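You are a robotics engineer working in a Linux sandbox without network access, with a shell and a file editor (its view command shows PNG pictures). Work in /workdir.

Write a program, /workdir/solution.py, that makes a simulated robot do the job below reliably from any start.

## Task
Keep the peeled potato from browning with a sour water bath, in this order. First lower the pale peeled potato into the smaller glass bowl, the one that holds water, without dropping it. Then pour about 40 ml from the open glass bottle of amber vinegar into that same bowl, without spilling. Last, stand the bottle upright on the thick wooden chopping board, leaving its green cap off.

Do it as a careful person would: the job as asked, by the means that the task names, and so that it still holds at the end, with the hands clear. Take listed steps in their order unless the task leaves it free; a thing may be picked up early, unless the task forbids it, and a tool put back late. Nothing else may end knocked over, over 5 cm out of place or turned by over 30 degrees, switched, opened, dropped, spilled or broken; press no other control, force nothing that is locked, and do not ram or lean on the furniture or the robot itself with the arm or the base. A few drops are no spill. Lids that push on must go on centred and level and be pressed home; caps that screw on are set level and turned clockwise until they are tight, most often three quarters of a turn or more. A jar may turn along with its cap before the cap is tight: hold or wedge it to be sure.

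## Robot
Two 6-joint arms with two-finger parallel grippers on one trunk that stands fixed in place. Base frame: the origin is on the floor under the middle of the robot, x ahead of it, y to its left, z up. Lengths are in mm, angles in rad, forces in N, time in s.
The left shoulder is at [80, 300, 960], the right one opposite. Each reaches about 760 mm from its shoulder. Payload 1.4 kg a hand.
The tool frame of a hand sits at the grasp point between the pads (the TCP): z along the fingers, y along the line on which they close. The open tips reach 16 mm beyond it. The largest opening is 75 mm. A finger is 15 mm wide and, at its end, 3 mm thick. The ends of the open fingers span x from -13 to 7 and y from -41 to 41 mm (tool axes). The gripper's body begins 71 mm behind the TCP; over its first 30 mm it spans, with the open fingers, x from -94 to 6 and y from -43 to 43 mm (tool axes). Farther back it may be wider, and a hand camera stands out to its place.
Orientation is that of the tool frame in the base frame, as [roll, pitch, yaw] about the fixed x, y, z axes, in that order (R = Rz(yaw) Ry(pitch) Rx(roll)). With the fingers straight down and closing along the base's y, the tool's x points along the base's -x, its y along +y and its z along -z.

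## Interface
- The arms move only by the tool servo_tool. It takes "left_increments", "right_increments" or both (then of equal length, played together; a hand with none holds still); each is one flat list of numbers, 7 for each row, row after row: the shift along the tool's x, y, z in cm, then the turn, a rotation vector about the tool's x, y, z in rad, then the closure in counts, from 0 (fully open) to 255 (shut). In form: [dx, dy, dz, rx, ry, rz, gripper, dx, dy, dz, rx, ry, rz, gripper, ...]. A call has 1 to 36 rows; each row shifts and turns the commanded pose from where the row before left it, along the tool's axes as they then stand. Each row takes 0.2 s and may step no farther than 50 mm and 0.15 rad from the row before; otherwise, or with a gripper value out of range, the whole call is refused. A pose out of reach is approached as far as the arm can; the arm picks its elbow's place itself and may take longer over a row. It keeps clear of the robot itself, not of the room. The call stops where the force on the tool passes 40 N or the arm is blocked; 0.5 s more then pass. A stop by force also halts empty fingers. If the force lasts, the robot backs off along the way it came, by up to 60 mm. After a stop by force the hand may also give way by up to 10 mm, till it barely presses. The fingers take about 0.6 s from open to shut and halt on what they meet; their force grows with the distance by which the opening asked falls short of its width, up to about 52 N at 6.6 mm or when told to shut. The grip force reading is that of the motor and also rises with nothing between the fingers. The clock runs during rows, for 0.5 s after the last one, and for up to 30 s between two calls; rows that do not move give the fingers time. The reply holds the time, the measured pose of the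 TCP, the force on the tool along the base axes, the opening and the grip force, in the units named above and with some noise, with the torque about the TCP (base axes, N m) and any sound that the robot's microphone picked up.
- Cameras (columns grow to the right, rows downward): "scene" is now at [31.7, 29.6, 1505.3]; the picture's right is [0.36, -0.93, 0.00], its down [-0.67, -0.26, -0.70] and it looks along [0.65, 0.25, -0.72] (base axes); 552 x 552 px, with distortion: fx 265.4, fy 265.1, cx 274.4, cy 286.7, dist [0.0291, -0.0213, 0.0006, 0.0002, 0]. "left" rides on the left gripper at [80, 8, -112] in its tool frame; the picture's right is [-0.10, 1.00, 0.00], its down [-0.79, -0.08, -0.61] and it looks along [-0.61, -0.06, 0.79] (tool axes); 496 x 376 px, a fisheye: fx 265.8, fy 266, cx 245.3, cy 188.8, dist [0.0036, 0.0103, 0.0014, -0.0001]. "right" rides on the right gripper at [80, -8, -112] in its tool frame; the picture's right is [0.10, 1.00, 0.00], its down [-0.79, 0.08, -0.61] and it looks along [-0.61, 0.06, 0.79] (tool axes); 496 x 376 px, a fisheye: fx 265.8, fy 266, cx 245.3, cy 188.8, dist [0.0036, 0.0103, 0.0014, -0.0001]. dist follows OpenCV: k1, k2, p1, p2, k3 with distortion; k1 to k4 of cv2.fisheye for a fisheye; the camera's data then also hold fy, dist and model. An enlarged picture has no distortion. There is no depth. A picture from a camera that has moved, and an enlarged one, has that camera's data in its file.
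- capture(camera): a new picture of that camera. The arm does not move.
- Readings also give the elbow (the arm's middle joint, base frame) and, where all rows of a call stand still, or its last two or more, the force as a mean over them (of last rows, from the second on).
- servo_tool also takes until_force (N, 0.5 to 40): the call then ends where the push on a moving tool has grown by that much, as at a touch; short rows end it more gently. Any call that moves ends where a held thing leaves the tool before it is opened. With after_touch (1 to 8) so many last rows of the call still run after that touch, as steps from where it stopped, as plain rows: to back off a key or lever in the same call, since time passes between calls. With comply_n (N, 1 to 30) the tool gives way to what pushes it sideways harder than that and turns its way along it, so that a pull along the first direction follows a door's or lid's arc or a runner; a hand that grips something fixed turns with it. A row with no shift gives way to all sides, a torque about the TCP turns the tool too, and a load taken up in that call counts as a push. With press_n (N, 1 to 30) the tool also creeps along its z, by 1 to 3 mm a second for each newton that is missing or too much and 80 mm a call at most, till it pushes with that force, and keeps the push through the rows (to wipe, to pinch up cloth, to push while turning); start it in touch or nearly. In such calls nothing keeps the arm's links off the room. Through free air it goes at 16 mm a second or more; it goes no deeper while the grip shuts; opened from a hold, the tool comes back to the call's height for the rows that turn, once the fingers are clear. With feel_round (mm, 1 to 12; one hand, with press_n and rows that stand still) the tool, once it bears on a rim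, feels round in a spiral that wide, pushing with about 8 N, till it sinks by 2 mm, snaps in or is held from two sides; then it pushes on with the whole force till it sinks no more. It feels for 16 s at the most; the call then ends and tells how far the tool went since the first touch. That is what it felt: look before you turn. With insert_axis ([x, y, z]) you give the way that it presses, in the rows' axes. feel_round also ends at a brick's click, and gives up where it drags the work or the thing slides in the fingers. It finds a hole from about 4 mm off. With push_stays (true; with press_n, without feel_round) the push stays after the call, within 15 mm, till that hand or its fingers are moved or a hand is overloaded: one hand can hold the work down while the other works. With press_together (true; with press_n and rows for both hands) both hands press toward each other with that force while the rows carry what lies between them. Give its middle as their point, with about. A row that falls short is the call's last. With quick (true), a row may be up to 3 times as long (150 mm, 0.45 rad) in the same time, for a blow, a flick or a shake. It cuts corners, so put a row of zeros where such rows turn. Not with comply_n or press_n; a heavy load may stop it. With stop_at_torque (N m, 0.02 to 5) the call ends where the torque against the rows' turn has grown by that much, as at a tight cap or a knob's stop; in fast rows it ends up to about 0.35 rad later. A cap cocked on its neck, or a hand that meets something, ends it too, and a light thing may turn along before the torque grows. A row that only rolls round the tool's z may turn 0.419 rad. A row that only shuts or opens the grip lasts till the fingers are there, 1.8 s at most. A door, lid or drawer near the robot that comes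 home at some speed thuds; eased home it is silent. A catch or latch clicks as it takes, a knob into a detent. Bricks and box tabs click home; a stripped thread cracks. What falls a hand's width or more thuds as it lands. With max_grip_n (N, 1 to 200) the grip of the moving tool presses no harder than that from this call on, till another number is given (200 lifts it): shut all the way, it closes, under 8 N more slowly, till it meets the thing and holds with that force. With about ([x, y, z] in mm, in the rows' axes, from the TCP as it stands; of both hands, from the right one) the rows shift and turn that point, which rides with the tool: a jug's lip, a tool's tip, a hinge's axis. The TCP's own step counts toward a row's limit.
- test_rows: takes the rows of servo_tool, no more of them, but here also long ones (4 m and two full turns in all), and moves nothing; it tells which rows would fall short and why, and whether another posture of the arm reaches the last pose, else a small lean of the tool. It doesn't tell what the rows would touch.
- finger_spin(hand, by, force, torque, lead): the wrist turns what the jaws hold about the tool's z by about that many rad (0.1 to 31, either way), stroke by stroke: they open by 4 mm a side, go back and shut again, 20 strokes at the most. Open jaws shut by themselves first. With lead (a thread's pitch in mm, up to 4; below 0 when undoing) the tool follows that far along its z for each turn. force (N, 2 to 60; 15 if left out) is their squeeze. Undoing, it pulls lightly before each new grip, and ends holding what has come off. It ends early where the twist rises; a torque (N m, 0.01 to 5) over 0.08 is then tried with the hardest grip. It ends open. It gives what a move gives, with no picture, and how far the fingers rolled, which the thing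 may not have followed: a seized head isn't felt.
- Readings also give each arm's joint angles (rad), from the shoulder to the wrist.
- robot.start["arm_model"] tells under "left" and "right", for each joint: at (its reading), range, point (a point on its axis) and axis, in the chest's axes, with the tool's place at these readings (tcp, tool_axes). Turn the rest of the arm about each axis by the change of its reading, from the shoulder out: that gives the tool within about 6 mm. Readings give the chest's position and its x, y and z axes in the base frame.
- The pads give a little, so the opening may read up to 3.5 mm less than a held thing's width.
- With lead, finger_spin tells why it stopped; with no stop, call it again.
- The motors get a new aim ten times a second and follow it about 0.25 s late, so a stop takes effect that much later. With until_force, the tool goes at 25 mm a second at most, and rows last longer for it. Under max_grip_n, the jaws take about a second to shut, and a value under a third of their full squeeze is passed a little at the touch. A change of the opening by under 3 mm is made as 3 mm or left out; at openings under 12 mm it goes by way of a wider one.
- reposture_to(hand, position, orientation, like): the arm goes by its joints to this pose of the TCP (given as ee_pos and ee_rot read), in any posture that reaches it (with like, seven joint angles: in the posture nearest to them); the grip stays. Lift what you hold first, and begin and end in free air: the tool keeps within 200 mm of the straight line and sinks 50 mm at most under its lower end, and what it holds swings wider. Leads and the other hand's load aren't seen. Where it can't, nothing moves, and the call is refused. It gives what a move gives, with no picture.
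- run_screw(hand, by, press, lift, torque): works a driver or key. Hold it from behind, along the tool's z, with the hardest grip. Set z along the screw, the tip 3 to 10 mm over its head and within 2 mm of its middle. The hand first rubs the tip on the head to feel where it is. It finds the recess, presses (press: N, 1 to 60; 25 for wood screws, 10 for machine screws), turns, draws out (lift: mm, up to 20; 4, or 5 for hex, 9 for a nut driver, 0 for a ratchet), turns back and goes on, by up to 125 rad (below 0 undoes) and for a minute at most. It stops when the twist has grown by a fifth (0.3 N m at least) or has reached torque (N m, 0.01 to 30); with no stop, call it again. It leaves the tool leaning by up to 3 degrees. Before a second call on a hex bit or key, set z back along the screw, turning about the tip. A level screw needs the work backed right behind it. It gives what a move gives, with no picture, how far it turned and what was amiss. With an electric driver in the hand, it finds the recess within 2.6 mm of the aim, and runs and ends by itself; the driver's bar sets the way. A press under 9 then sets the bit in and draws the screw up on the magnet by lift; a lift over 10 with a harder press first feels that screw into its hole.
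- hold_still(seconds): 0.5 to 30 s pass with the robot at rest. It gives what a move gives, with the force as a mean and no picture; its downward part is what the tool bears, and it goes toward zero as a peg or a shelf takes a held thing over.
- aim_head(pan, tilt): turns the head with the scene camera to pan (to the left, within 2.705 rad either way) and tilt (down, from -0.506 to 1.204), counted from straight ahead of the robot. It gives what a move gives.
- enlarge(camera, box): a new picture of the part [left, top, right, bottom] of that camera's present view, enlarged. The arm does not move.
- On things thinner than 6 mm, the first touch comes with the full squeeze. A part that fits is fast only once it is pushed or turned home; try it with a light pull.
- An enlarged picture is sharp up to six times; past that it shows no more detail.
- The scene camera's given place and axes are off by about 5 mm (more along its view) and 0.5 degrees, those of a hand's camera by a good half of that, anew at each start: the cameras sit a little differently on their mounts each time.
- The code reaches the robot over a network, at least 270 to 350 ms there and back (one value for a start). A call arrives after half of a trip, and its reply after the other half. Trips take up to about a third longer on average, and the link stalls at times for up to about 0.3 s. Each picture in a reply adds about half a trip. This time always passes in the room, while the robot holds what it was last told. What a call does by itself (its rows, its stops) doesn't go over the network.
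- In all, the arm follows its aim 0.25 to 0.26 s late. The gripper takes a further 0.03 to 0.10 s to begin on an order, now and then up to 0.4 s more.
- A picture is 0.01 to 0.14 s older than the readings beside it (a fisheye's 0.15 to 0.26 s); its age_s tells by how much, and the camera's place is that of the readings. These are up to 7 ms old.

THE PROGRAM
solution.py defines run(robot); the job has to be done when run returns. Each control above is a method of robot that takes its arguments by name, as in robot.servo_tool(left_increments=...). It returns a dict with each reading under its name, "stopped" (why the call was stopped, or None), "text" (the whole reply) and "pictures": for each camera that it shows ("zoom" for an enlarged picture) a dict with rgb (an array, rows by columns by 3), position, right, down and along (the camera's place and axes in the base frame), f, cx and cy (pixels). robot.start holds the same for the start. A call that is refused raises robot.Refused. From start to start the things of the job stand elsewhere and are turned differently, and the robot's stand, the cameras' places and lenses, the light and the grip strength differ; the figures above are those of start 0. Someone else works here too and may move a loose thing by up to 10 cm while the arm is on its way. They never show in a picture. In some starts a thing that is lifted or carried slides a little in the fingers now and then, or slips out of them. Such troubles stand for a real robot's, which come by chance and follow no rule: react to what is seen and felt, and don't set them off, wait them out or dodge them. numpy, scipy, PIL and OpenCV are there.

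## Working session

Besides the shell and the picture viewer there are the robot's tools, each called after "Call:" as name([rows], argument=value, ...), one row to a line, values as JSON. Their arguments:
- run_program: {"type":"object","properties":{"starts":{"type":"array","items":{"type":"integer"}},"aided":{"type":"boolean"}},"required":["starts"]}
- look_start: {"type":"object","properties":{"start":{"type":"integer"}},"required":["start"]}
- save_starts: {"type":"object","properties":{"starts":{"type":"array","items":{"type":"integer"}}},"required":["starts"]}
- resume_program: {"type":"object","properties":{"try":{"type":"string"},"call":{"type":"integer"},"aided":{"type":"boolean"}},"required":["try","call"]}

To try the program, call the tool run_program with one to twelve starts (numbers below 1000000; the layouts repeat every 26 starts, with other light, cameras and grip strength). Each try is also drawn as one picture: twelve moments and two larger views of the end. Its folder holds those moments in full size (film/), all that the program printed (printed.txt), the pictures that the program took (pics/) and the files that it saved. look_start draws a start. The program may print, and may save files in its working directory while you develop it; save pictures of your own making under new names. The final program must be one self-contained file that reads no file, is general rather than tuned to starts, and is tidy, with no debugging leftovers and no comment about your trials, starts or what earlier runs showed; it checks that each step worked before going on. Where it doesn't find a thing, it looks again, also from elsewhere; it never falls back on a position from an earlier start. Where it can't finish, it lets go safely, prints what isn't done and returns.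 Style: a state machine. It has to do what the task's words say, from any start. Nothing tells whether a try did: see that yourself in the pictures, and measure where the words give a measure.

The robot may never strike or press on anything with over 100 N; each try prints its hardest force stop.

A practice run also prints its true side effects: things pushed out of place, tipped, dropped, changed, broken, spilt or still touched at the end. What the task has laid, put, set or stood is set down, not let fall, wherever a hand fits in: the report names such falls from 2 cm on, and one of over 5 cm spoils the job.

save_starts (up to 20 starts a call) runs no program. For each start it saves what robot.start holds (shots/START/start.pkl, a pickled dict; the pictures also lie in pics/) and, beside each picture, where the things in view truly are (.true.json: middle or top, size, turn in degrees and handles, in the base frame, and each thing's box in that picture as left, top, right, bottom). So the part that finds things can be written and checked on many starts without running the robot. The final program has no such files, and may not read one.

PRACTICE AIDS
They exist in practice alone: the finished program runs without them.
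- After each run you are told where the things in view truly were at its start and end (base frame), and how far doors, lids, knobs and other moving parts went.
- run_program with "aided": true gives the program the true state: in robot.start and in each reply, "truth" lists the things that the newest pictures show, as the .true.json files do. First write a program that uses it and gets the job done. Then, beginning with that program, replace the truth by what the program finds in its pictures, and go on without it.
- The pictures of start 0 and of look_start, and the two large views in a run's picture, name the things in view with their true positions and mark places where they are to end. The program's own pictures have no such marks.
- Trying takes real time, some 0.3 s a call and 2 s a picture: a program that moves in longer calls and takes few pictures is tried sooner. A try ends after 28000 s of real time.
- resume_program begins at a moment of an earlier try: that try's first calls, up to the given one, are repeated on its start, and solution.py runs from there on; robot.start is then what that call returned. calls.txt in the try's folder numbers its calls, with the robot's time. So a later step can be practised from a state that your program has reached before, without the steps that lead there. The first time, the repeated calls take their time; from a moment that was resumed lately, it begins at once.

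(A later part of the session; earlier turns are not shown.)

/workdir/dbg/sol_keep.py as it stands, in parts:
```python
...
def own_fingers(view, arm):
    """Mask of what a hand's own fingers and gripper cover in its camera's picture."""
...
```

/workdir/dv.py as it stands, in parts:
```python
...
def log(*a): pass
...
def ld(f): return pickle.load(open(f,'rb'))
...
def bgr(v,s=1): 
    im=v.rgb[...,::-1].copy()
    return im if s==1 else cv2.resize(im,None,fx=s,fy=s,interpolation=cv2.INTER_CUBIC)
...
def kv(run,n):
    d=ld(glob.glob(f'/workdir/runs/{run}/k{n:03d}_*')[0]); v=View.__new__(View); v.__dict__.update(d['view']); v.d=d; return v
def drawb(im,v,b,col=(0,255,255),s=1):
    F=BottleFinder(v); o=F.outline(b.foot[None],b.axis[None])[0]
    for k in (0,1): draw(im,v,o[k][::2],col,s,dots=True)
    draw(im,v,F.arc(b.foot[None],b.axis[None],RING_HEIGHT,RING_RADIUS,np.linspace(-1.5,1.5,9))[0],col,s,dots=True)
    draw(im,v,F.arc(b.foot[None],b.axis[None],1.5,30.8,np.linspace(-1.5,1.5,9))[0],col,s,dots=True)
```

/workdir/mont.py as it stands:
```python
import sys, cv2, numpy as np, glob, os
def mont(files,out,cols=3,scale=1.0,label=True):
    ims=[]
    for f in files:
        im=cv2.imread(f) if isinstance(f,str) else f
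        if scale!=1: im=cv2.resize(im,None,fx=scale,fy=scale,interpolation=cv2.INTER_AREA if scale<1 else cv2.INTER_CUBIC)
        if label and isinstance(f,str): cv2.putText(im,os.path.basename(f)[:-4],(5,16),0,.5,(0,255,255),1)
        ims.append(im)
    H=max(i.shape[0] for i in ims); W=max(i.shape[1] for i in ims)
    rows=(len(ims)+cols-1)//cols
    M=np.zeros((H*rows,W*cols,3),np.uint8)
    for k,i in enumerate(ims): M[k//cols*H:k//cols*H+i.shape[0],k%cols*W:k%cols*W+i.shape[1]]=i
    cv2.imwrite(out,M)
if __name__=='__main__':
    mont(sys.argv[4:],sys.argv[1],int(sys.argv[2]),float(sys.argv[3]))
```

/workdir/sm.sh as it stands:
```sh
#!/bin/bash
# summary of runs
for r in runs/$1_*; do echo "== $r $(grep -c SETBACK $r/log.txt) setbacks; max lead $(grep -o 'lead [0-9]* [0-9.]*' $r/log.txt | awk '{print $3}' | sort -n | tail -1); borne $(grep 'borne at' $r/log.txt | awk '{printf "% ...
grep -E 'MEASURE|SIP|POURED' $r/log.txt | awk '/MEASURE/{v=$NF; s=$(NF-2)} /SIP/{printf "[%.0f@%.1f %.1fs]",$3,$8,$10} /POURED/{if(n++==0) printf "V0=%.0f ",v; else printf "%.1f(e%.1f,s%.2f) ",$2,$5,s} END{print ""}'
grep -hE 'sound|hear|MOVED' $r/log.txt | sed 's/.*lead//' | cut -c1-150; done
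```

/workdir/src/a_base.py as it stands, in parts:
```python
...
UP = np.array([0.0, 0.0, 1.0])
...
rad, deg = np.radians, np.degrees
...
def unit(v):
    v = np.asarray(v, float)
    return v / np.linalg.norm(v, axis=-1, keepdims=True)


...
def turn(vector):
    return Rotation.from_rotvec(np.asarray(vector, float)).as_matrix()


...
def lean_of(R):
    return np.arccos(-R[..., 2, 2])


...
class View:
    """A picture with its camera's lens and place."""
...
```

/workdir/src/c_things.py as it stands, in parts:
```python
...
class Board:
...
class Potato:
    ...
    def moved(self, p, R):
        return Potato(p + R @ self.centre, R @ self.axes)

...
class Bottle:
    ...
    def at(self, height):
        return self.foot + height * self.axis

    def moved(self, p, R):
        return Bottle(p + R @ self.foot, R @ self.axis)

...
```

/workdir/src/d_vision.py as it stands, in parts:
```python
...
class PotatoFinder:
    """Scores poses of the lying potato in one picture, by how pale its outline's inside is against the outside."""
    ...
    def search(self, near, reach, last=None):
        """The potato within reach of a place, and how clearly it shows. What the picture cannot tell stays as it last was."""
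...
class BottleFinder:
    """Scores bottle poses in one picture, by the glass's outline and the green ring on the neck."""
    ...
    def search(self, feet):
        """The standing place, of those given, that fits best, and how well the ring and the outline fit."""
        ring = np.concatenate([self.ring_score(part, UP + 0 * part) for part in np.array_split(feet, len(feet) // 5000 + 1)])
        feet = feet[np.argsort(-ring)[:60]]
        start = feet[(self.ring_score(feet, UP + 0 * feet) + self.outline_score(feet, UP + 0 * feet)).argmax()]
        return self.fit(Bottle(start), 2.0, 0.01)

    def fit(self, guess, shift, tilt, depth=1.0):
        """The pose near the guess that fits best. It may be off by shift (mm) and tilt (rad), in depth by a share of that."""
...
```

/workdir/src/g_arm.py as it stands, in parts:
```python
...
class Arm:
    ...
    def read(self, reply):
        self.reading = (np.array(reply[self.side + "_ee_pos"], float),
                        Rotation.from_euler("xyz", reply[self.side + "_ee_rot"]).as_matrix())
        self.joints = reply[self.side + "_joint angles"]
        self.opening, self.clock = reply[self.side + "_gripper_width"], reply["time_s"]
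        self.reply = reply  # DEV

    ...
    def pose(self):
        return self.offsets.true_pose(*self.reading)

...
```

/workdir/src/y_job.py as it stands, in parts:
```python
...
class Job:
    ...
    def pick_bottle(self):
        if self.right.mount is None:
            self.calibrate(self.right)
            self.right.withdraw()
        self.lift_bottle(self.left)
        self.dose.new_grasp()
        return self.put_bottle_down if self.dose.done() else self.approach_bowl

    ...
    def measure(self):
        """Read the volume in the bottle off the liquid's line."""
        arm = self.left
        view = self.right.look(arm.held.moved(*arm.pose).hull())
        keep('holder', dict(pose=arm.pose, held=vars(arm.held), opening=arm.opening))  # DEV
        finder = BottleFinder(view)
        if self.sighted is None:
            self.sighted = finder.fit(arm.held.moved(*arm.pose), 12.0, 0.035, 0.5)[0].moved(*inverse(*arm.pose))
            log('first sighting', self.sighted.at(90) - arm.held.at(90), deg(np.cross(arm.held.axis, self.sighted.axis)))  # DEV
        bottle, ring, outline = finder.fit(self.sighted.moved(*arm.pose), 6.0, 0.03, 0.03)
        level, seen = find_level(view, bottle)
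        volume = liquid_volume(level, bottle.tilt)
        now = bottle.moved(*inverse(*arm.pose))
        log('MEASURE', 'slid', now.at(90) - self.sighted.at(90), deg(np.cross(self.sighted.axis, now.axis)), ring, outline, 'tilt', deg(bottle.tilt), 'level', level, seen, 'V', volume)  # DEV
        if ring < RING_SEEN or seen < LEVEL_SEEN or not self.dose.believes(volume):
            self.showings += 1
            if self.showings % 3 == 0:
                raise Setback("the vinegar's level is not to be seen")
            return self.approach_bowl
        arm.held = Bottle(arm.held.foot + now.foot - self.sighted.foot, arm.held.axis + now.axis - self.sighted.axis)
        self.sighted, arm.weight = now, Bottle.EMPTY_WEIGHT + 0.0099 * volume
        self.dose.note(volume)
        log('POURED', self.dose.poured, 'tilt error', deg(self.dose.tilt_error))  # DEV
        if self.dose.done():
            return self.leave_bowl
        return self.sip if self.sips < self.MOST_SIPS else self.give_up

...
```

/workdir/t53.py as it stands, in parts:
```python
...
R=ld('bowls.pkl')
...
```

View /workdir/runs/038_start7/film.png

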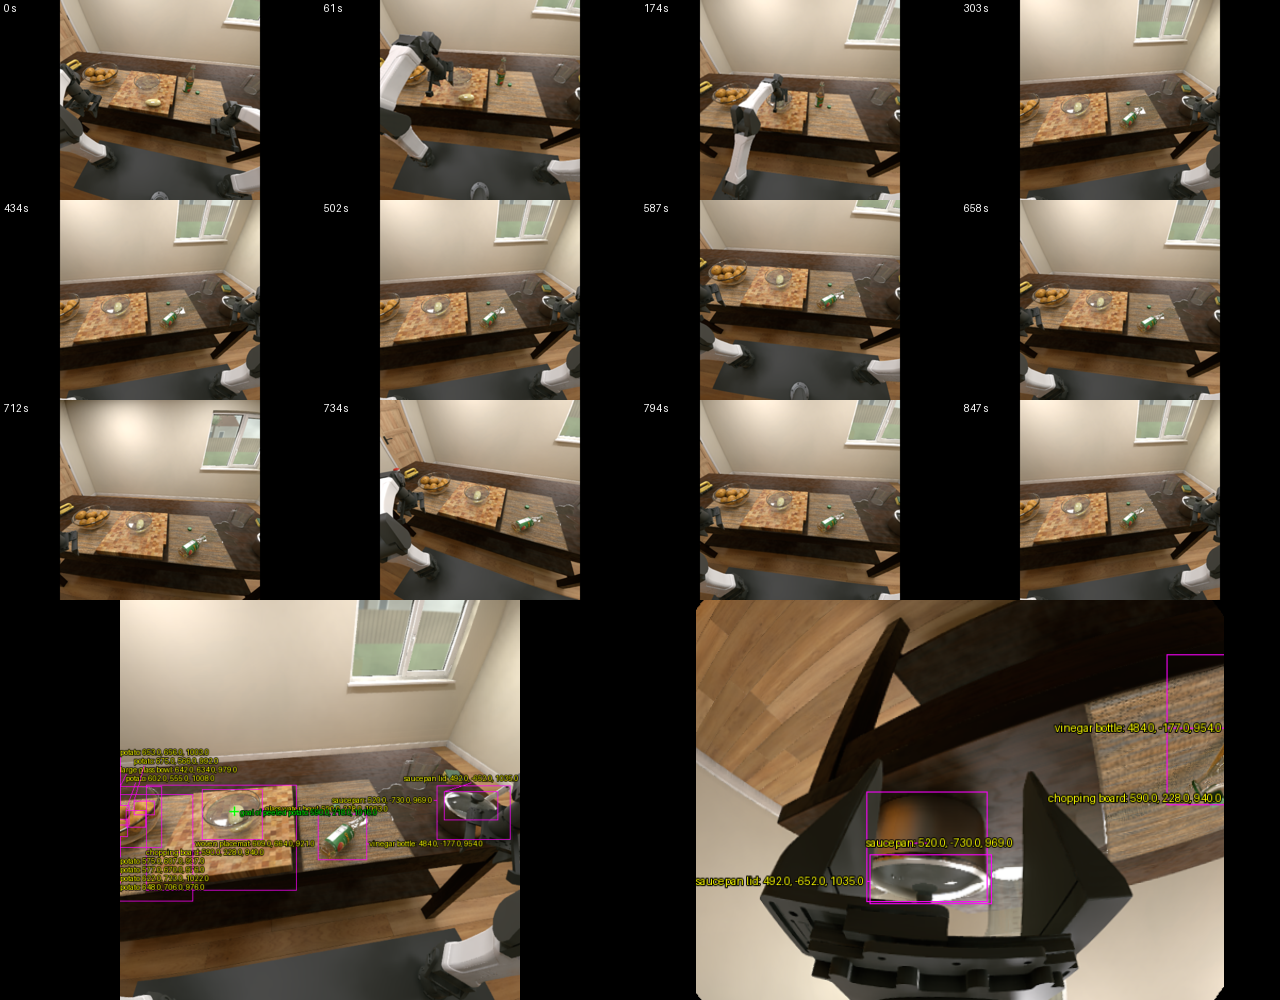

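```bash
cd /workdir && cat > t57.py <<'E'
from dv import *
import re
# collect far/near sightings of the bottle: pictures + expected pose
out=[]
for run in sorted(glob.glob('runs/029_*')+glob.glob('runs/031_*')+glob.glob('runs/03[67]_*')):
    r=os.path.basename(run); files=sorted(glob.glob(run+'/k*_left.pkl')+glob.glob(run+'/k*_right.pkl'))
    D=[(int(os.path.basename(f)[1:4]),os.path.basename(f)[5:-4],ld(f)) for f in files]
    for i,(n,side,d) in enumerate(D):
        if d['held'] and 'foot' in d['held'] and i>=3 and not D[i-1][2]['held'] and D[i-1][1]==side and D[i-3][0]==n-3:
            g=D[i-1][2]; p,R=g['pose']; h=d['held']
            foot=p+R@h['foot']
            out.append(dict(run=r,side=side,foot=foot,far=D[i-3][2],near=D[i-2][2],at=g))
pickle.dump(out,open('sights.pkl','wb')); print(len(out))
ims=[]
for o in out[::9]:
    for k in ('far','near','at'):
        v=View.__new__(View); v.__dict__.update(o[k]['view']); im=bgr(v); drawb(im,v,Bottle(o['foot'])); ims.append(im)
mont(ims[:12],'dbg/m.png',3)
E
python3 t57.py; grep -h '^sight' runs/029_*/log.txt runs/031_*/log.txt runs/03[67]_*/log.txt | awk '{r=$(NF-1); o=$NF; if(NR%2) printf "%.2f/%.2f",r,o; else printf "/%.2f ",o}'; echo; grep -h '^grip' runs/029_*/log.txt runs/031_*/log.txt runs/03[67]_*/log.txt | awk '{print $2}' | sort -n | tr '\n' ' '
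```

```text
62
0.38/0.67/0.58 0.34/0.66/0.68 0.34/0.69/0.66 0.33/0.68/0.67 0.32/0.70/0.63 0.34/0.67/0.66 0.36/0.70/0.63 0.28/0.70/0.64 0.50/0.71/0.63 0.40/0.74/0.63 0.39/0.68/0.59 0.46/0.70/0.60 0.47/0.71/0.64 0.48/0.75/0.63 0.46/0.71/0.66 0.53/0.74/0.64 0.47/0.75/0.64 0.35/0.62/0.60 0.41/0.70/0.61 0.36/0.69/0.62 0.36/0.69/0.60 0.41/0.67/0.61 0.38/0.68/0.60 0.38/0.68/0.61 0.45/0.68/0.66 0.34/0.67/0.63 0.42/0.71/0.66 0.41/0.70/0.63 0.44/0.73/0.62 0.41/0.74/0.63 0.41/0.74/0.57 0.29/0.62/0.61 0.31/0.66/0.63 0.36/0.65/0.60 0.32/0.70/0.60 0.27/0.67/0.61 0.27/0.70/0.58 0.35/0.71/0.64 0.33/0.68/0.59 0.22/0.66/0.64 0.47/0.71/0.66 0.42/0.68/0.61 0.44/0.66/0.61 0.41/0.66/0.64 0.45/0.66/0.57 0.54/0.71/0.59 0.52/0.71/0.65 0.49/0.69/0.65 0.48/0.70/0.65 0.45/0.71/0.64 0.48/0.74/0.67 0.25/0.68/0.63 0.42/0.60/0.56 0.49/0.65/0.60 0.41/0.66/0.56 0.44/0.74/0.66 0.36/0.66/0.59 0.36/0.62/0.63 0.44/0.68/0.65 0.32/0.69/0.62 0.26/0.68/0.64 0.34/0.68/0.60 0.53/0.70/0.68 0.42/0.70/0.61 0.49/0.62/0.54 0.35/0.72/0.56 0.44/0.70/0.66 0.41/0.68/0.53 0.34/0.66/0.63 0.41/0.65/0.59 0.45/0.65/0.58 0.43/0.73/0.62 0.50/0.64/0.60 0.38/0.64/0.57 
51.1 51.2 51.2 51.3 51.4 51.5 51.5 51.6 51.6 51.6 52.1 52.2 52.2 52.3 52.3 52.4 52.5 52.5 52.5 52.5 52.6 52.6 52.6 52.8 52.8 52.8 52.9 53.0 53.0 53.0 53.1 53.2 53.2 53.6 61.6 61.7 61.7 61.8 61.9 61.9 62.0 62.2 62.2 62.3 62.3 62.4 62.4 62.4 62.4 62.6 62.6 62.6 62.6 62.6 62.7 62.7 62.7 62.9 62.9 62.9 63.0 63.0 63.1 63.1 63.1 63.1 63.2 63.2 63.2 63.2 63.3 63.3 63.3 63.4 63.5 63.5 63.6 63.6 63.6 63.6 63.6 63.7 63.7 63.7 63.8 63.8 63.8 63.8 63.9 64.0 64.0 64.0 64.0 64.0 64.1 64.1 64.2 64.3 64.3 64.3 64.3 64.3 64.6 64.8 64.8 65.0 65.2 65.2 
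```

View /workdir/dbg/m.png

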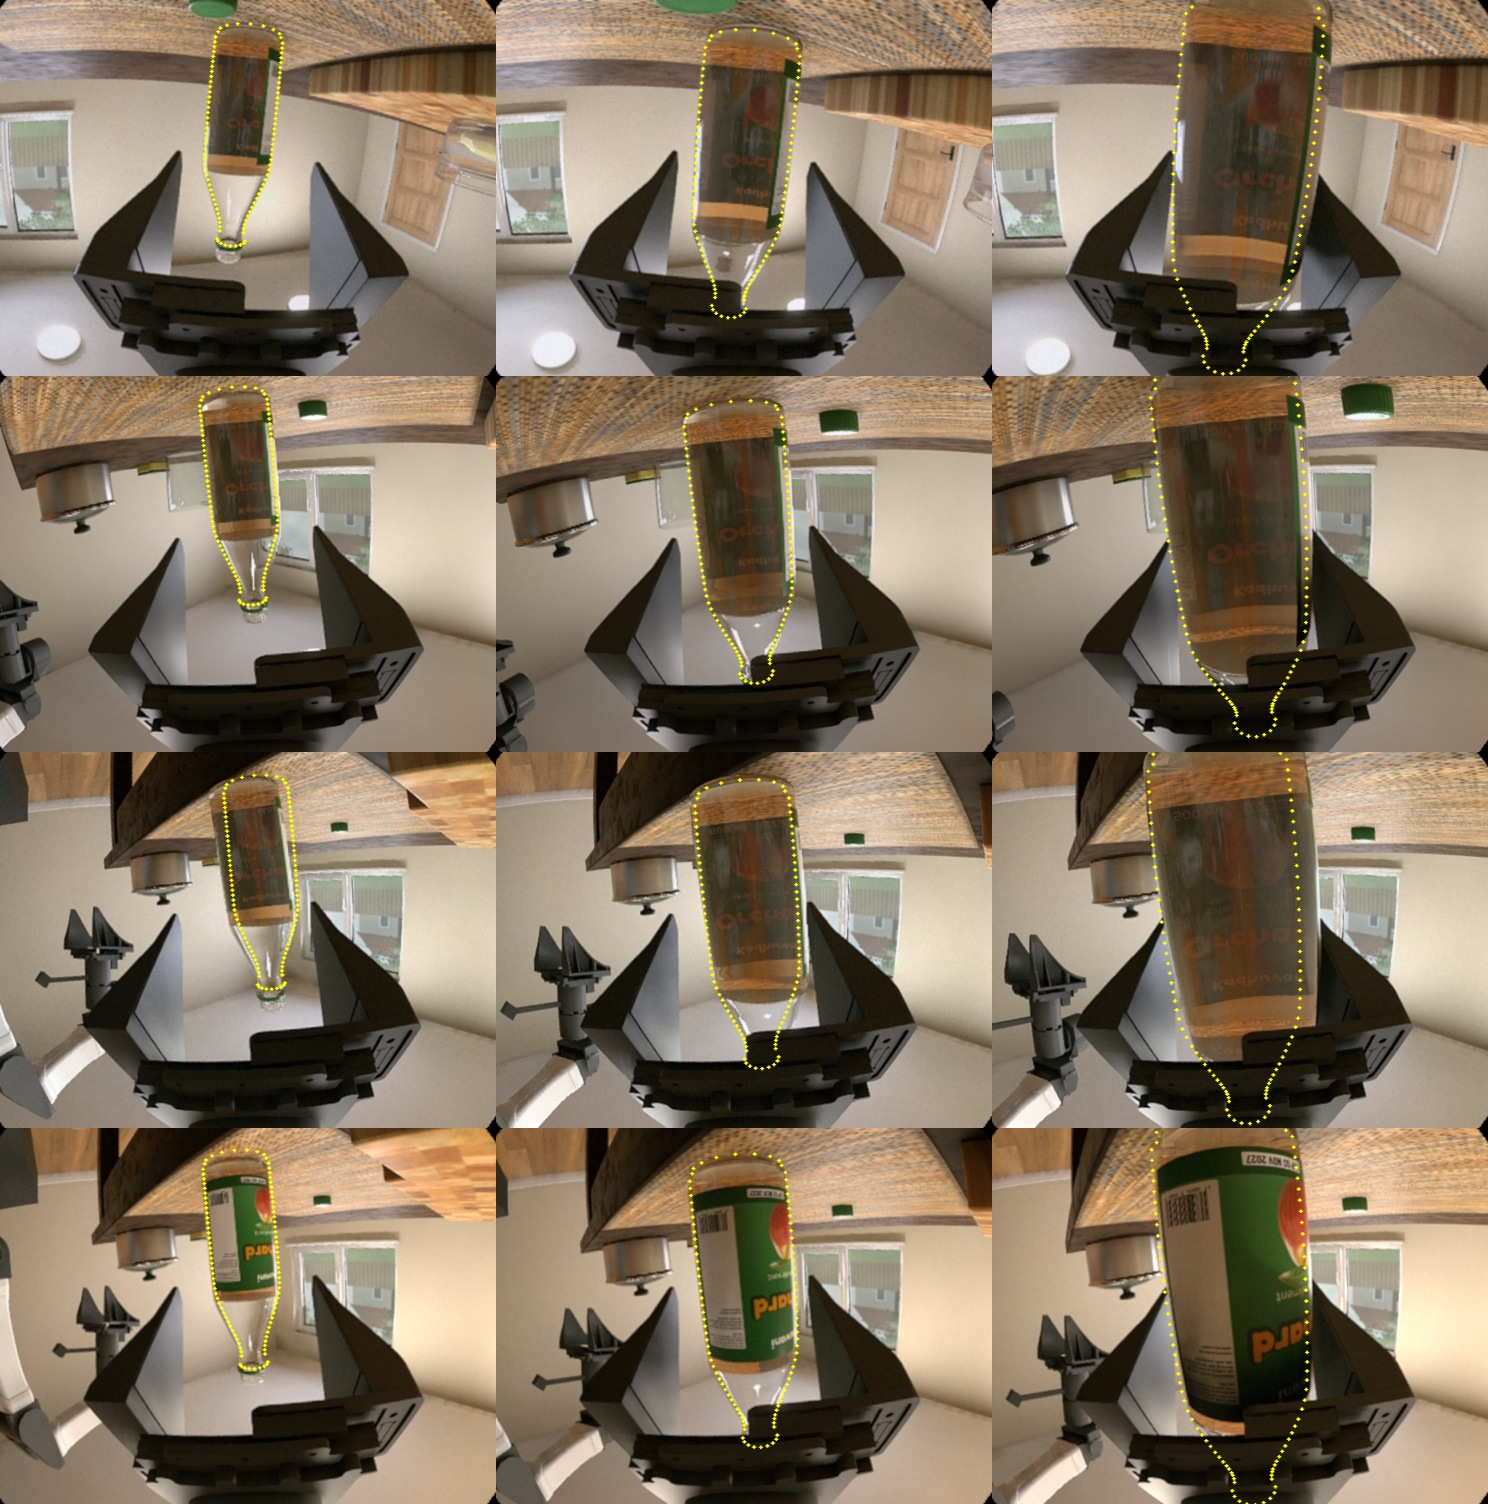

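```bash
cd /workdir && cat > t58.py <<'E'
from dv import *
from multiprocessing import Pool
class A: pass
def one(o):
    s=o['run'][4:]+o['side'][0]; b=Bottle(o['foot'])
    for k in ('far','near','at'):
        v=View.__new__(View); v.__dict__.update(o[k]['view']); a=A(); a.opening=75.; a.pose=o[k]['pose']
        F=BottleFinder(v,own_fingers(v,a))
        f,ring,outl=F.fit(b,8.0 if k=='far' else 4.0,0.025 if k=='far' else 0.012,0.7 if k=='far' else 1.5)
        way=unit(a.pose[1][:,2]*[1,1,0]); d=f.at(90)-b.at(90)
        s+=' | %5.1f %5.1f %5.1f %.2f'%(d@way,d@np.cross(UP,way),d[2],outl)
    p,R=o['at']['pose']
    return s+' lean %.0f'%deg(lean_of(R))
if __name__=='__main__':
    with Pool(2) as p: print('\n'.join(p.map(one,ld('sights.pkl'))))
E
time python3 t58.py
```

```text
start29r |   0.3  -0.3   4.7 0.67 |  -2.6   0.4   0.5 0.60 |   8.9  -0.5   1.6 0.59 lean 67
start29l |   3.7  -0.2  10.3 0.68 |   0.9   1.9  -1.6 0.67 |  -5.0   0.9   2.2 0.51 lean 67
start29l |   3.7   4.0  10.7 0.70 |  -3.6   3.2  -1.6 0.66 |   2.4   1.9   0.1 0.51 lean 68
start30r |   5.0  -1.7  14.7 0.71 |  -1.1   1.2   9.1 0.65 |  -4.1   2.3  -3.2 0.51 lean 78
start30l |   1.7  -1.9   8.6 0.71 |   6.1  -0.5   0.2 0.67 |   7.9   0.9   4.3 0.54 lean 67
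start30l |   1.9   5.5   5.7 0.73 |  -1.8   3.4   4.7 0.64 |  -7.5   5.7  -0.9 0.50 lean 67
start35r |   1.0  -3.2  10.1 0.68 |  -3.5   0.7  -2.4 0.63 |  -7.0   3.9   0.9 0.51 lean 78
start35l |   5.9  -0.2  12.3 0.72 |   2.5   0.6   3.0 0.67 |  12.2  -2.7   0.3 0.58 lean 68
start35l |  -2.0  -5.1   7.2 0.72 |  -5.7  -0.9   3.4 0.66 |   0.1  -3.5   1.0 0.57 lean 67
start38l |  -4.5   2.5   5.2 0.63 |  -0.5   0.8   1.0 0.60 |   6.9  -1.5   1.1 0.60 lean 72
start38l |  -3.3  -0.5   5.7 0.68 |  -0.0   0.5   2.4 0.61 |   6.3  -1.3   1.7 0.59 lean 67
start45l |  -0.5  -5.1   6.8 0.68 |   0.6   0.1   0.3 0.62 |  -1.2   0.9  -0.1 0.52 lean 74
start45l |   2.3  -2.0  10.8 0.68 |  -0.1  -0.1   2.3 0.67 |   4.8  -2.3   3.3 0.47 lean 68
start47l |   0.9  -5.8  16.7 0.68 |  -2.9   0.4   0.3 0.63 |  -6.3   1.2  -0.1 0.52 lean 70
start47l |   2.7  -6.9  14.7 0.72 |  -1.1   1.5   0.1 0.66 |  -8.2   2.2   1.4 0.52 lean 68
start47l |   6.0  -7.9  14.0 0.72 |   4.3   0.1   1.5 0.66 |   0.5   1.1  -0.0 0.55 lean 67
start47l |   3.5  -6.0  12.7 0.74 |  -5.8   1.3   1.8 0.65 |  -5.3   3.5   2.0 0.49 lean 68
start47l |   3.8  -6.6  10.0 0.75 |  -4.2   1.0   2.0 0.65 |  -8.4   3.8   0.8 0.50 lean 67
start47l |  -0.4  -8.5  12.2 0.73 |  -5.7   1.7   3.1 0.64 |  -6.4   7.0   2.1 0.48 lean 68
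start42l |   8.0  -2.4  16.0 0.66 |   2.5   1.9  -0.9 0.63 |   0.3   2.2   2.4 0.52 lean 67
start42l |   1.6  -1.5  10.0 0.66 |   0.8   0.3   0.6 0.64 |  -1.5   3.2  -0.7 0.50 lean 67
start42l |   6.8  -4.3  15.1 0.70 |   4.1   1.0  -0.1 0.62 |  -3.1   4.1  -0.2 0.52 lean 67
start42l |   4.8  -3.6  15.4 0.71 |  -3.7   0.1  -1.4 0.61 |  -5.0   4.1   0.9 0.49 lean 68
start42l |   7.4  -3.5  10.9 0.70 |  -3.7   0.7   2.5 0.62 |  -7.5   4.4   2.9 0.49 lean 67
start42l |   3.0  -3.5  11.3 0.70 |  -8.5   0.5  -1.6 0.61 |  -9.8   6.4   1.7 0.49 lean 67
start44l |   2.5  -1.1  12.5 0.72 |  -2.7   2.9  -7.8 0.67 | -11.4   5.5   0.7 0.51 lean 67
start55r |   1.6  -0.9   1.5 0.68 |   3.1  -0.1  -2.5 0.62 |  12.5  -5.0   2.5 0.60 lean 67
start55l |   2.1  -1.6   5.7 0.67 |   8.8  -1.2   1.9 0.69 |   0.9   1.7  -0.2 0.58 lean 67
start61r |   4.9  -4.6   4.5 0.74 |  -0.1   1.3  -2.1 0.66 |  -1.4   5.6   0.6 0.53 lean 78
start61l |  -5.3  -4.7   3.8 0.68 |  -0.4  -1.6   1.0 0.63 |   3.4  -1.6   2.0 0.48 lean 68
start61l |   7.1  -1.0   6.6 0.69 |   7.4  -0.8  -1.3 0.64 |   2.7   0.9  -0.4 0.53 lean 67
start64l |  -2.2   0.4   5.0 0.66 |   1.5  -0.5   1.2 0.65 |  10.9  -3.6  -2.5 0.62 lean 72
start73l |   9.3  -2.7   6.8 0.73 |   8.7   1.8   2.3 0.65 |  -0.3   0.4  -3.8 0.55 lean 68
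start73l |   2.0  -1.4   1.1 0.72 |   9.9   0.5   5.2 0.67 |  10.7   1.2   5.9 0.61 lean 67
start73l |   1.0  -1.6   3.4 0.71 |  -3.1   2.8   1.0 0.67 |   0.6   2.9   0.2 0.53 lean 67
start73l |   7.8  -2.0   4.6 0.70 |   3.3   2.1   2.5 0.67 |   8.3   3.1  -2.2 0.56 lean 67
start73l |  -0.6  -2.8   1.4 0.70 |   6.5  -0.1   3.8 0.67 |   7.0   1.4   1.4 0.56 lean 67
start73l |   6.1  -2.0   3.6 0.72 |   4.7   0.8   0.7 0.66 |   7.0   2.2   4.7 0.56 lean 67
start105r |   3.1   3.3  18.5 0.74 |  11.3   4.2   2.7 0.71 |   4.2   6.8   2.9 0.55 lean 67
start105l |  -0.1  -2.5  15.0 0.68 |   1.3   0.5  -1.2 0.65 |   1.2   1.3  -1.8 0.50 lean 67
start109l |   1.5  -4.3  11.1 0.60 |  18.2   2.2  -3.8 0.65 |  10.6   1.2  -1.1 0.60 lean 67
start110l |   0.6  -1.8  10.0 0.64 |  -2.8  -0.6   3.1 0.60 |  12.6   2.3  -2.2 0.62 lean 67
start112l |   0.3  -1.8   8.3 0.66 |  11.7   3.0  -2.4 0.64 |   8.4  -2.4   4.5 0.58 lean 68
start115r |   6.4  -0.6   4.3 0.76 |  -0.1   0.3  -2.1 0.66 |  -3.4   1.8   1.5 0.53 lean 67
start115l |  -0.2  -2.9   5.1 0.66 |  11.5  -0.0  -0.9 0.66 |   2.3  -0.8   2.4 0.54 lean 67
start117l |   0.4  -3.2   7.1 0.62 |   0.1   0.6   1.5 0.63 |  10.7  -9.4  -0.5 0.56 lean 71
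start130l |   0.9  -5.2  10.1 0.68 |   0.2  -1.3   2.6 0.65 |   5.2  -3.4   1.0 0.59 lean 67
start132l |   7.5   0.2   6.3 0.76 |  -5.9   2.1  -5.0 0.66 | -12.2   2.0   0.0 0.52 lean 70
start134r |   1.7  -1.3   6.6 0.68 |  -1.4   0.2  -3.5 0.64 |  -4.2   1.7  -0.7 0.53 lean 78
start134l |  -2.5  -0.5   9.5 0.67 |  -3.0   0.7   0.1 0.62 |  -6.5   0.8   0.2 0.49 lean 67
start137r |   2.1  -1.5  13.9 0.70 |   4.5   0.2   3.9 0.68 |   3.5   0.5   1.7 0.51 lean 67
start137l |  -7.3  -6.5  14.3 0.71 |  -3.8  -0.1  -2.1 0.65 |  -1.9   0.9  -2.1 0.51 lean 67
start144l |   1.2  -0.8  14.4 0.62 |   2.5   2.8  -0.2 0.55 |  -1.8   3.1   0.3 0.53 lean 67
start145r |   0.4  -0.8  -4.8 0.72 |   9.6   5.8   6.5 0.66 |   4.8   9.7  -5.2 0.60 lean 76
start145l |  -0.5   1.5   1.5 0.70 |  11.2  -1.5  -2.5 0.72 |   6.7  -0.9   4.2 0.65 lean 67
start147r |   1.5  -1.8  -0.4 0.67 |  10.4   3.3  -3.4 0.59 |  -3.0   3.6  -0.6 0.52 lean 74
start147l |   1.2  -0.9   2.1 0.66 |   0.4   0.7   2.4 0.63 |   4.1   0.6   1.5 0.52 lean 67
start150l |   7.0  -2.8  17.7 0.68 |   3.6   0.4   4.2 0.63 |  -5.5  -0.5   0.5 0.57 lean 68
start152l |  -0.9  -3.4   9.6 0.64 |   0.7  -0.1   3.6 0.58 |  -2.5  -0.9  -0.4 0.52 lean 67
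start153l |  -1.5  -0.4   5.6 0.74 |  -3.0   2.2  -3.2 0.67 |  -5.7   0.4  -2.7 0.51 lean 67
start154l |   0.7  -2.2   8.3 0.64 |  -1.9   1.0   3.4 0.61 |  -2.7   1.9  -2.7 0.54 lean 67
start155l |   1.1  -2.6   8.1 0.64 |  -0.1   0.9   2.8 0.58 |  14.3   5.4   1.3 0.63 lean 67
real	0m29.932s
user	0m56.146s
sys	0m2.020s
```

```bash
cd /workdir && cat > t59.py <<'E'
from dv import *
import re
from multiprocessing import Pool
class A: pass
def one(run):
    L=open(run+'/log.txt').read(); r=os.path.basename(run)
    b=[float(x) for x in re.search(r'^board \[([^\]]*)\]',L,re.M)[1].split()]; board=Board(*b)
    p=[float(x) for x in re.search(r'^potato \[([^\]]*)\]',L,re.M)[1].split()]
    true=Potato([p[0],p[1],983.5],turn(UP*p[2])); s=r[4:]
    n=[int(os.path.basename(f)[1:4]) for f in sorted(glob.glob(run+'/k*_left.pkl')+glob.glob(run+'/k*_right.pkl'))][2]
    v=kv(r,n); a=A(); a.opening=75.; a.pose=v.d.get('pose')
    F=PotatoFinder(v,board,own_fingers(v,a)); way=unit(np.cross(a.pose[1][:,1],UP)); way*=np.sign(way@a.pose[1][:,2])
    for d in (-50,-35,-25,0,25,35,50):
        exp=true.moved(d*way,np.eye(3))
        pt,seen=F.search(exp.centre,60.,exp)
        s+=' | %3.0f %.2f'%((pt.centre-exp.centre)@way,seen)
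    return s
if __name__=='__main__':
    with Pool(2) as p: print('\n'.join(p.map(one,sorted(glob.glob('runs/031_*')+glob.glob('runs/03[67]_*')))))
E
time python3 t59.py
```

```text
start42 |  49 0.52 |  34 0.52 |  25 0.53 |  -0 0.52 | -22 0.53 | -34 0.53 | -49 0.53
start44 |  50 0.42 |  35 0.42 |  25 0.42 |   0 0.42 | -22 0.42 | -32 0.42 | -50 0.42
start55 |  52 0.74 |  36 0.75 |  25 0.74 |   1 0.74 | -23 0.74 | -33 0.75 | -49 0.74
start61 |  47 0.45 |  33 0.44 |  20 0.44 |  -1 0.45 | -25 0.45 | -35 0.45 | -50 0.45
start64 |  39 0.47 |  18 0.45 |  15 0.47 |  -3 0.47 | -14 0.48 | -19 0.48 | -35 0.48
start73 |  52 0.66 |  35 0.66 |  25 0.66 |   0 0.66 | -23 0.66 | -35 0.66 | -48 0.66
start105 |  51 0.50 |  34 0.49 |  23 0.48 |   3 0.49 | -21 0.50 | -32 0.50 | -48 0.50
start109 |  58 0.50 |  41 0.50 |  33 0.50 |   5 0.49 |  -7 0.50 | -16 0.50 | -34 0.50
start110 |  51 0.61 |  49 0.61 |  24 0.60 |   1 0.60 |  -5 0.59 | -21 0.61 | -30 0.59
start112 |  54 0.32 |  18 0.27 |  22 0.31 |   3 0.32 | -21 0.33 | -30 0.33 | -46 0.32
start115 |  59 0.50 |  23 0.45 |  19 0.47 |   8 0.50 |  -0 0.48 |  -6 0.47 |  -3 0.44
start117 |  48 0.62 |  34 0.62 |  23 0.62 |  -1 0.61 | -26 0.61 | -36 0.62 | -51 0.62
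start130 |  51 0.54 |  35 0.54 |  25 0.54 |   2 0.53 | -23 0.54 | -32 0.54 | -48 0.54
start132 |  53 0.36 |  36 0.35 |   4 0.29 |   2 0.35 |  -3 0.33 | -12 0.33 |  -1 0.25
start134 |  51 0.64 |  36 0.64 |  26 0.64 |   2 0.64 | -17 0.63 | -34 0.64 | -43 0.64
start137 |  49 0.62 |  33 0.62 |  24 0.62 |  -1 0.62 | -26 0.62 | -36 0.62 | -51 0.62
start144 |  48 0.49 |  34 0.48 |  24 0.48 |  -2 0.48 | -27 0.48 | -27 0.46 | -52 0.48
start145 |  54 0.57 |  39 0.57 |  28 0.56 |   3 0.57 | -20 0.57 | -30 0.57 | -45 0.57
start147 |  55 0.69 |  35 0.69 |  25 0.69 |   1 0.69 | -19 0.69 | -30 0.69 | -44 0.69
start150 |  50 0.63 |  35 0.63 |  25 0.63 |   0 0.63 | -24 0.63 | -34 0.63 | -49 0.63
start152 |  35 0.42 |  32 0.46 |  12 0.43 |  -2 0.47 | -25 0.46 | -35 0.46 | -50 0.46
start153 |  52 0.65 |  37 0.64 |  16 0.56 |   1 0.63 | -23 0.64 | -33 0.64 | -47 0.64
start154 |  54 0.64 |  38 0.65 |  28 0.64 |   3 0.64 | -21 0.64 | -31 0.64 | -46 0.64
start155 |  53 0.63 |  38 0.63 |  28 0.62 |   3 0.63 | -22 0.63 | -32 0.62 | -47 0.62
real	0m12.180s
user	0m21.290s
sys	0m2.185s
```

```bash
cd /workdir && for s in 147 2 7; do echo == $s; awk '/STATE search_by_hand/{f=1} f; /STATE (recover|choose)/{if(f) exit}' runs/038_start$s/log.txt | grep -vE '^(route|mount|locate)' | cut -c1-130; done; grep -B8 -A22 'SETBACK the bowl' runs/038_start2/log.txt | grep -vE '^(route|mount)' | cut -c1-130; grep -A3 -h 'FAKE bowl' runs/038_*/log.txt | cut -c1-100; grep -h 'BOWL MOVED' runs/038_*/log.txt;  grep -h '^bottle' runs/03[67]_*/log.txt | awk '{print $(NF-1)"/"$NF}' | sort -n | head -5; ./sm.sh 038; grep -h ^SIP runs/038*/log.txt | sed 's/.*lip//'
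```

```text
== 147
STATE search_by_hand
FAKE hand
plan [371.17, 302.98, 1097.51, 0.14, 0.44, 0.03] -5.734
  move l 9 [ 372.5  300.3 1094.9] err [ 1.3 -2.7 -2.6] [-0.2  0.1  0.1] w 75.1 t 27.8 lead 4 0.01
plan [315.39, 193.2, 1105.14, 0.01, 0.89, 0.03] 0.001
  move l 7 [ 313.7  192.9 1107. ] err [-1.7 -0.3  1.9] [-0.3  0.  -0. ] w 75.1 t 31.3 lead 1 0.01
yellow 0.0
potato [521.  102.8   0.5] 0.531 0.635
bottle [318.5 106.1 920. ] 0.85 0.022 0.352
bottle [396.3 272.7 960.6] 0.888 0.043 0.307
  move l 12 [ 265.4  479.6 1060.8] err [ 0.4 -0.4  0.8] [-0.1  0.4 -0.1] w 75.1 t 39.9 lead 2 0.01
plan [301.74, 55.94, 1159.04, 0.94, 0.7, -0.34] -4.605
  move r 23 [ 301.6   57.4 1158.9] err [-0.1  1.5 -0.1] [-0.1  0.1 -0.1] w 75.1 t 45.7 lead 2 0.01
plan [330.86, -194.71, 1136.52, 0.67, 0.84, -0.07] 0.006
  move r 11 [ 327.8 -194.8 1137.3] err [-3.  -0.1  0.8] [-0.1 -0.   0.2] w 75.1 t 49.6 lead 2 0.01
bottle [604.9 -73.8 921.1] 1.537 0.349 0.448
bottle [274.1 298.2 921.9] 0.56 0.114 0.355
  move r 16 [ 264.8 -479.  1058.7] err [-0.2  1.  -1.3] [0.1 0.1 0. ] w 75.1 t 57.8 lead 2 0.01
SETBACK the bottle was not found
STATE recover
== 2
STATE search_by_hand
FAKE hand
plan [406.48, 235.18, 1114.14, -0.12, 0.5, -0.15] -5.616
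  move l 13 [ 406.   235.2 1117.5] err [-0.5  0.   3.4] [-0.  -0.2  0. ] w 74.9 t 31.0 lead 5 0.01
plan [310.26, 273.17, 1137.94, -0.44, 0.87, 0.03] 0.001
  move l 7 [ 309.3  274.3 1138.3] err [-1.   1.2  0.4] [ 0.2 -0.3  0.1] w 74.9 t 34.7 lead 1 0.01
yellow 0.0
potato [552.5  78.8  -0.1] 0.509 0.668
bottle [440.1   2.3 919.6] 0.607 0.263 0.41
bottle [382.2 244.2 959.7] 0.677 0.058 0.295
  move l 13 [ 266.2  479.1 1058.8] err [ 1.2 -0.9 -1.2] [-0.5  0.3  0.2] w 74.9 t 44.1 lead 3 0.01
plan [402.86, -1.95, 1160.0, 0.78, 0.75, -0.43] -4.664
  move r 21 [ 402.2   -0.1 1159.1] err [-0.7  1.8 -0.9] [0.1 0.1 0.2] w 74.9 t 49.6 lead 3 0.01
plan [260.0, -249.7, 1116.4, 0.45, 0.97, -0.07] 0.005
  move r 13 [ 258.7 -250.9 1118.3] err [-1.3 -1.2  1.9] [-0.  -0.2 -0.3] w 74.9 t 54.2 lead 2 0.01
bottle [443.1  52.8 961.5] 0.364 -0.001 0.317
bottle [603.6 214.  958.9] 0.459 -0.002 0.43
  move r 14 [ 264.8 -479.9 1060.1] err [-0.2  0.1  0.1] [ 0.3 -0.   0.1] w 74.9 t 62.3 lead 2 0.01
SETBACK the bottle was not found
STATE recover
== 7
STATE search_by_hand
FAKE hand
plan [410.13, 219.67, 1112.48, -0.3, 0.5, -0.28] -5.592
  move l 12 [ 410.2  219.6 1111.7] err [ 0.1 -0.1 -0.8] [ 0.1 -0.3  0.1] w 74.9 t 29.3 lead 3 0.01
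plan [311.59, 264.19, 1138.66, -0.43, 0.87, -0.01] 0.0
  move l 8 [ 310.2  264.6 1139.3] err [-1.4  0.4  0.6] [ 0.4 -0.2  0.1] w 74.9 t 32.8 lead 1 0.01
yellow 0.0
potato [440.1 138.4   1.7] 0.596 0.666
bottle [ 822.8 -205.5  921.5] 1.031 0.099 0.377
bottle [372.9 192.3 959.6] 0.321 0.038 0.497
  move l 13 [ 264.8  479.8 1059.3] err [-0.2 -0.2 -0.7] [-0.1 -0.2 -0.2] w 74.9 t 41.7 lead 2 0.01
plan [371.78, -0.87, 1160.0, 0.87, 0.7, -0.48] -4.663
  move r 22 [ 372.7   -0.7 1158.8] err [ 0.9  0.2 -1.2] [-0.1  0.1 -0.1] w 74.9 t 47.2 lead 2 0.01
plan [270.65, -229.13, 1110.43, 0.41, 0.98, -0.04] 0.001
  move r 11 [ 269.2 -229.5 1111.7] err [-1.4 -0.4  1.3] [-0.3 -0.2  0. ] w 74.9 t 51.2 lead 1 0.01
bottle [666.1 -86.  920.2] 0.551 0.767 0.669
  move r 14 [ 265.  -480.2 1059.3] err [ 0.  -0.2 -0.7] [-0.1  0.2 -0.1] w 74.9 t 56.8 lead 1 0.01
STATE choose_step
STATE lower_potato
FAKE bowl
plan [0.22, -0.74, -0.02, -5.39, -1.06, 0.13] 1.292
  move l 8 [ 542.   172.6 1091.8] err [-0.8 -0.5 -3.8] [0.5 0.5 0.1] w 52.1 t 165.2 lead 14 0.04
locate 13 13 0.093 [ 0.8 -1.5 -0.8] [ 0.2 -0.1 -0.2]
bowl [549.9 179.1] 0.228 0.163
bowl [581.   72.1] 0.49 0.14
SETBACK the bowl is not to be seen
STATE recover
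STATE lower_potato
plan [0.22, -0.74, -0.02, -5.39, -1.06, 0.13] 1.292
  move l 5 [ 540.4  173.9 1092.5] err [-2.3  0.9 -3.1] [ 0.1  0.6 -0.1] w 52.1 t 169.4 lead 12 0.04
  move l 2 [ 544.7  172.8 1094.5] err [ 2.  -0.2 -1.1] [-0.2 -0.   0.1] w 52.1 t 170.8 lead 12 0.04
locate 10 10 0.074 [ 0.4 -1.4 -0.6] [ 0.1 -0.1 -0.2]
bowl [550.1 175.7] 0.213 0.162
bowl [581.9  97.6] 0.523 0.142
BOWL MOVED [ 35.7 -77.5   0. ]
STATE lower_potato
plan [-0.6, -0.76, -0.03, -3.91, 2.04, 0.2] 1.49
  move l 10 [ 578.9   97.1 1097.4] err [ 0.3 -0.5  1.9] [-0.1 -0.2  0.2] w 52.1 t 175.9 lead 10 0.04
bowl [580.4  97.7] 0.479 0.348
bowl [491.   -5.4] 0.507 0.23
BOWL MOVED [ -90.9 -103.     0. ]
STATE lower_potato
plan [-0.98, -0.76, 0.0, -1.09, 4.4, 0.18] 1.418
  move l 9 [ 487.8   -3.2 1094.3] err [-1.9 -0.  -1.1] [0.  0.2 0.1] w 52.1 t 180.6 lead 7 0.03
bowl [490.7  -5.5] 0.543 0.449
FAKE bowl
plan [0.11, -0.52, -0.01, -7.59, -0.82, 0.05] 0.797
route 0.024 0.035
  move l 8 [ 483.   232.3 1090.3] err [-1.   1.4 -2.7] [0.2 0.4 0.2] w 52.8 t 153.6 lead 6 0.02
--
FAKE bowl2
level 134.774 0.784 0.382 depth 0.589 band 0.242
MEASURE slid [ 0.4  0.  -0. ] [ 0.   0.1 -0. ] 0.855 0.621 tilt 38.74 level 134.774 0.784 V 356.713
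POURED -0.274 tilt error 1.15
--
FAKE bowl
plan [0.22, -0.74, -0.02, -5.39, -1.06, 0.13] 1.292
route 0.024 0.035
  move l 8 [ 542.   172.6 1091.8] err [-0.8 -0.5 -3.8] [0.5 0.5 0.1] w 52.1 t 165.2 lead 14 0.04
--
FAKE bowl2
level 135.311 0.759 0.482 depth 0.572 band 0.221
MEASURE slid [-0.7 -0.   0.3] [ 0.  -0.1 -0. ] 0.811 0.698 tilt 39.683 level 135.311 0.759 V 357.809
POURED -0.432 tilt error 0.6
--
FAKE bowl
plan [-0.22, -0.51, -0.0, -2.25, 1.16, 0.19] 0.549
route 0.04 0.071
  move l 14 [ 546.   173.8 1094.8] err [ 0.7  0.3 -1. ] [0.  0.1 0. ] w 52.5 t 151.3 lead 10 0.04
BOWL MOVED [40.5 43.8  0. ]
BOWL MOVED [-44.2  40.4   0. ]
BOWL MOVED [ 35.7 -77.5   0. ]
BOWL MOVED [ -90.9 -103.     0. ]
BOWL MOVED [-46.3  37.9   0. ]
BOWL MOVED [42.4 44.8  0. ]
0.794/0.654
0.82/0.67
0.826/0.628
0.841/0.82
0.843/0.809
== runs/038_start147 5 setbacks; max lead 0.18; borne 0 1 -3 ; grips 51.3 52.8 63.2 63.5 
V0=356 [20@77.6 8.7s]1.7(e2.8,s0.80) [20@79.1 6.1s]-0.3(e1.1,s0.78) -0.3(e1.1,s0.78) [20@81.3 3.7s]1.2(e-0.7,s0.79) [20@82.4 8.6s]23.5(e-0.6,s0.90) [10@83.3 2.4s]26.9(e-0.8,s0.85) [8@83.2 3.7s]44.1(e-0.3,s0.90) 
BOWL MOVED [40.5 43.8  0. ]
BOWL MOVED [-44.2  40.4   0. ]
== runs/038_start2 5 setbacks; max lead 0.17; borne -10 -3 -7 ; grips 53.1 52.1 52.8 64.0 
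V0=357 [20@77.9 5.0s]-0.6(e2.3,s0.76) [20@79.6 5.1s]-0.4(e0.6,s0.76) -0.4(e0.6,s0.75) [20@81.3 5.1s]-0.3(e-1.1,s0.76) [20@83.3 3.6s]15.9(e-1.4,s0.84) [14@83.4 7.7s]35.7(e-1.1,s0.89) [4@83.4 5.0s]31.3(e-1.4,s0.85) [6@83.8 3.7s]34.1(e-1.5,s0.86) [6@83.5 9.1s]40.6(e-1.4,s0.86) 
BOWL MOVED [ 35.7 -77.5   0. ]
BOWL MOVED [ -90.9 -103.     0. ]
BOWL MOVED [-46.3  37.9   0. ]
== runs/038_start7 12 setbacks; max lead 0.18; borne -1 -3 ; grips 52.5 52.5 62.3 59.5 

BOWL MOVED [42.4 44.8  0. ]
 [-10.6  12.6  84.3] [77.63, 77.63, 77.63, 77.63, 77.63, 77.57]
 [-11.   11.4  82.6] [79.05, 79.05, 79.05, 79.05]
 [-10.   12.   75.2] [81.28, 81.28]
 [-8.7 10.3 73.7] [82.38, 82.38, 82.38, 82.38, 82.38, 82.38]
 [-9.  11.6 70.9] [83.33]
 [-8.6 11.3 71. ] [83.15, 83.15]
 [-10.3  14.   84.4] [77.86, 77.86, 77.86]
 [-10.9  15.2  82.3] [79.61, 79.61, 79.61]
 [-10.5  13.6  78.8] [81.29, 81.28, 81.28]
 [-8.9 11.8 71.8] [83.31, 83.31]
 [-10.9  12.7  71.8] [83.35, 83.35, 83.35, 83.35, 83.35]
 [-10.1  12.4  71.5] [83.4, 83.4, 83.4]
 [-8.8 12.4 71.2] [83.79, 83.78]
 [-9.1 11.4 72.7] [83.51, 83.55, 83.55, 83.55, 83.55, 83.55]
```

```bash
cd /workdir && for r in runs/031_* runs/03[67]_*; do awk -v r=$r '/^STATE/{s=$2; if(prev=="lower_potato"&&!got) out=out" [hidden]"; if(prev=="approach_bowl"&&!got) out=out" [a-hidden]"; if(prev=="sip"&&!got) out=out" [s-hidden]"; prev=s; got=0} /^bowl/{got=1; q=$(NF-1); if(!(s in m)||q<m[s]) m[s]=q} END{printf "%s",r; for(k in m) printf " %s %.2f",k,m[k]; print out}' $r/log.txt; done | cut -c6- | sed 's/lower_potato/L/;s/approach_bowl/A/;s/leave_bowl/V/'; cat > t60.py <<'E'
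from dv import *
ims=[]
for run,ns in (('038_start147',None),('038_start2',None)):
    fs=sorted(glob.glob(f'runs/{run}/k*_left.pkl')+glob.glob(f'runs/{run}/k*_right.pkl'))[:14]
    print([os.path.basename(f)[1:6] for f in fs])
    rs=[int(os.path.basename(f)[1:4]) for f in fs if 'right' in f][1:5]
    for n in rs: ims.append(bgr(kv(run,n)))
mont(ims,'dbg/m.png',4)
E
python3 t60.py
```

```text
031_start42 survey 0.90 A 0.92 L 0.99 sip 0.89 [a-hidden] [a-hidden] [a-hidden] [a-hidden] [a-hidden] [a-hidden]
031_start44 V 0.84 survey 0.81 L 0.96 sip 0.81 [a-hidden]
031_start55 V 0.89 survey 0.87 L 0.97 sip 0.86 [a-hidden]
031_start61 V 0.89 survey 0.86 A 0.89 L 0.99 sip 0.87 [a-hidden] [a-hidden]
031_start64 V 0.92 survey 0.91 A 0.87 L 0.99 sip 0.88
031_start73 survey 0.82 A 0.85 L 0.96 sip 0.85 [a-hidden] [a-hidden] [a-hidden] [a-hidden] [a-hidden] [a-hidden]
036_start105 V 0.85 survey 0.81 L 0.95 sip 0.85 [a-hidden]
036_start109 V 0.90 survey 0.86 L 0.97 sip 0.86 [a-hidden]
036_start110 V 0.92 survey 0.89 L 0.98 sip 0.88 [a-hidden]
036_start112 V 0.87 survey 0.84 L 0.98 sip 0.83 [a-hidden]
036_start115 V 0.92 survey 0.90 L 0.99 sip 0.90 [a-hidden]
036_start117 V 0.91 survey 0.88 L 0.99 sip 0.88 [a-hidden]
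037_start130 V 0.87 survey 0.85 A 0.87 L 0.97 sip 0.80 [a-hidden]
037_start132 V 0.94 survey 0.93 A 0.94 L 1.00 sip 0.93 [a-hidden]
037_start134 V 0.92 survey 0.90 L 0.98 sip 0.88 [a-hidden]
037_start137 V 0.92 survey 0.89 L 0.99 sip 0.89 [a-hidden]
037_start144 V 0.93 survey 0.91 L 0.99 sip 0.90 [a-hidden]
037_start145 V 0.85 survey 0.82 L 0.94 sip 0.81 [a-hidden]
037_start147 V 0.88 survey 0.85 L 0.98 sip 0.82 [a-hidden]
037_start150 V 0.92 survey 0.90 L 0.99 sip 0.89 [a-hidden]
037_start152 V 0.89 survey 0.87 L 0.98 sip 0.85 [a-hidden]
037_start153 V 0.91 survey 0.87 L 0.99 sip 0.85 [a-hidden]
037_start154 V 0.88 survey 0.85 L 0.96 sip 0.84 [a-hidden]
037_start155 V 0.89 survey 0.87 L 0.99 sip 0.84 [a-hidden]
['011_l', '012_l', '013_l', '014_l', '015_l', '016_l', '017_l', '018_r', '019_r', '020_r', '021_r', '022_r', '029_l', '030_l']
['011_l', '012_l', '013_l', '014_l', '015_l', '016_l', '017_l', '018_r', '019_r', '020_r', '021_r', '022_r', '029_l', '030_l']
```

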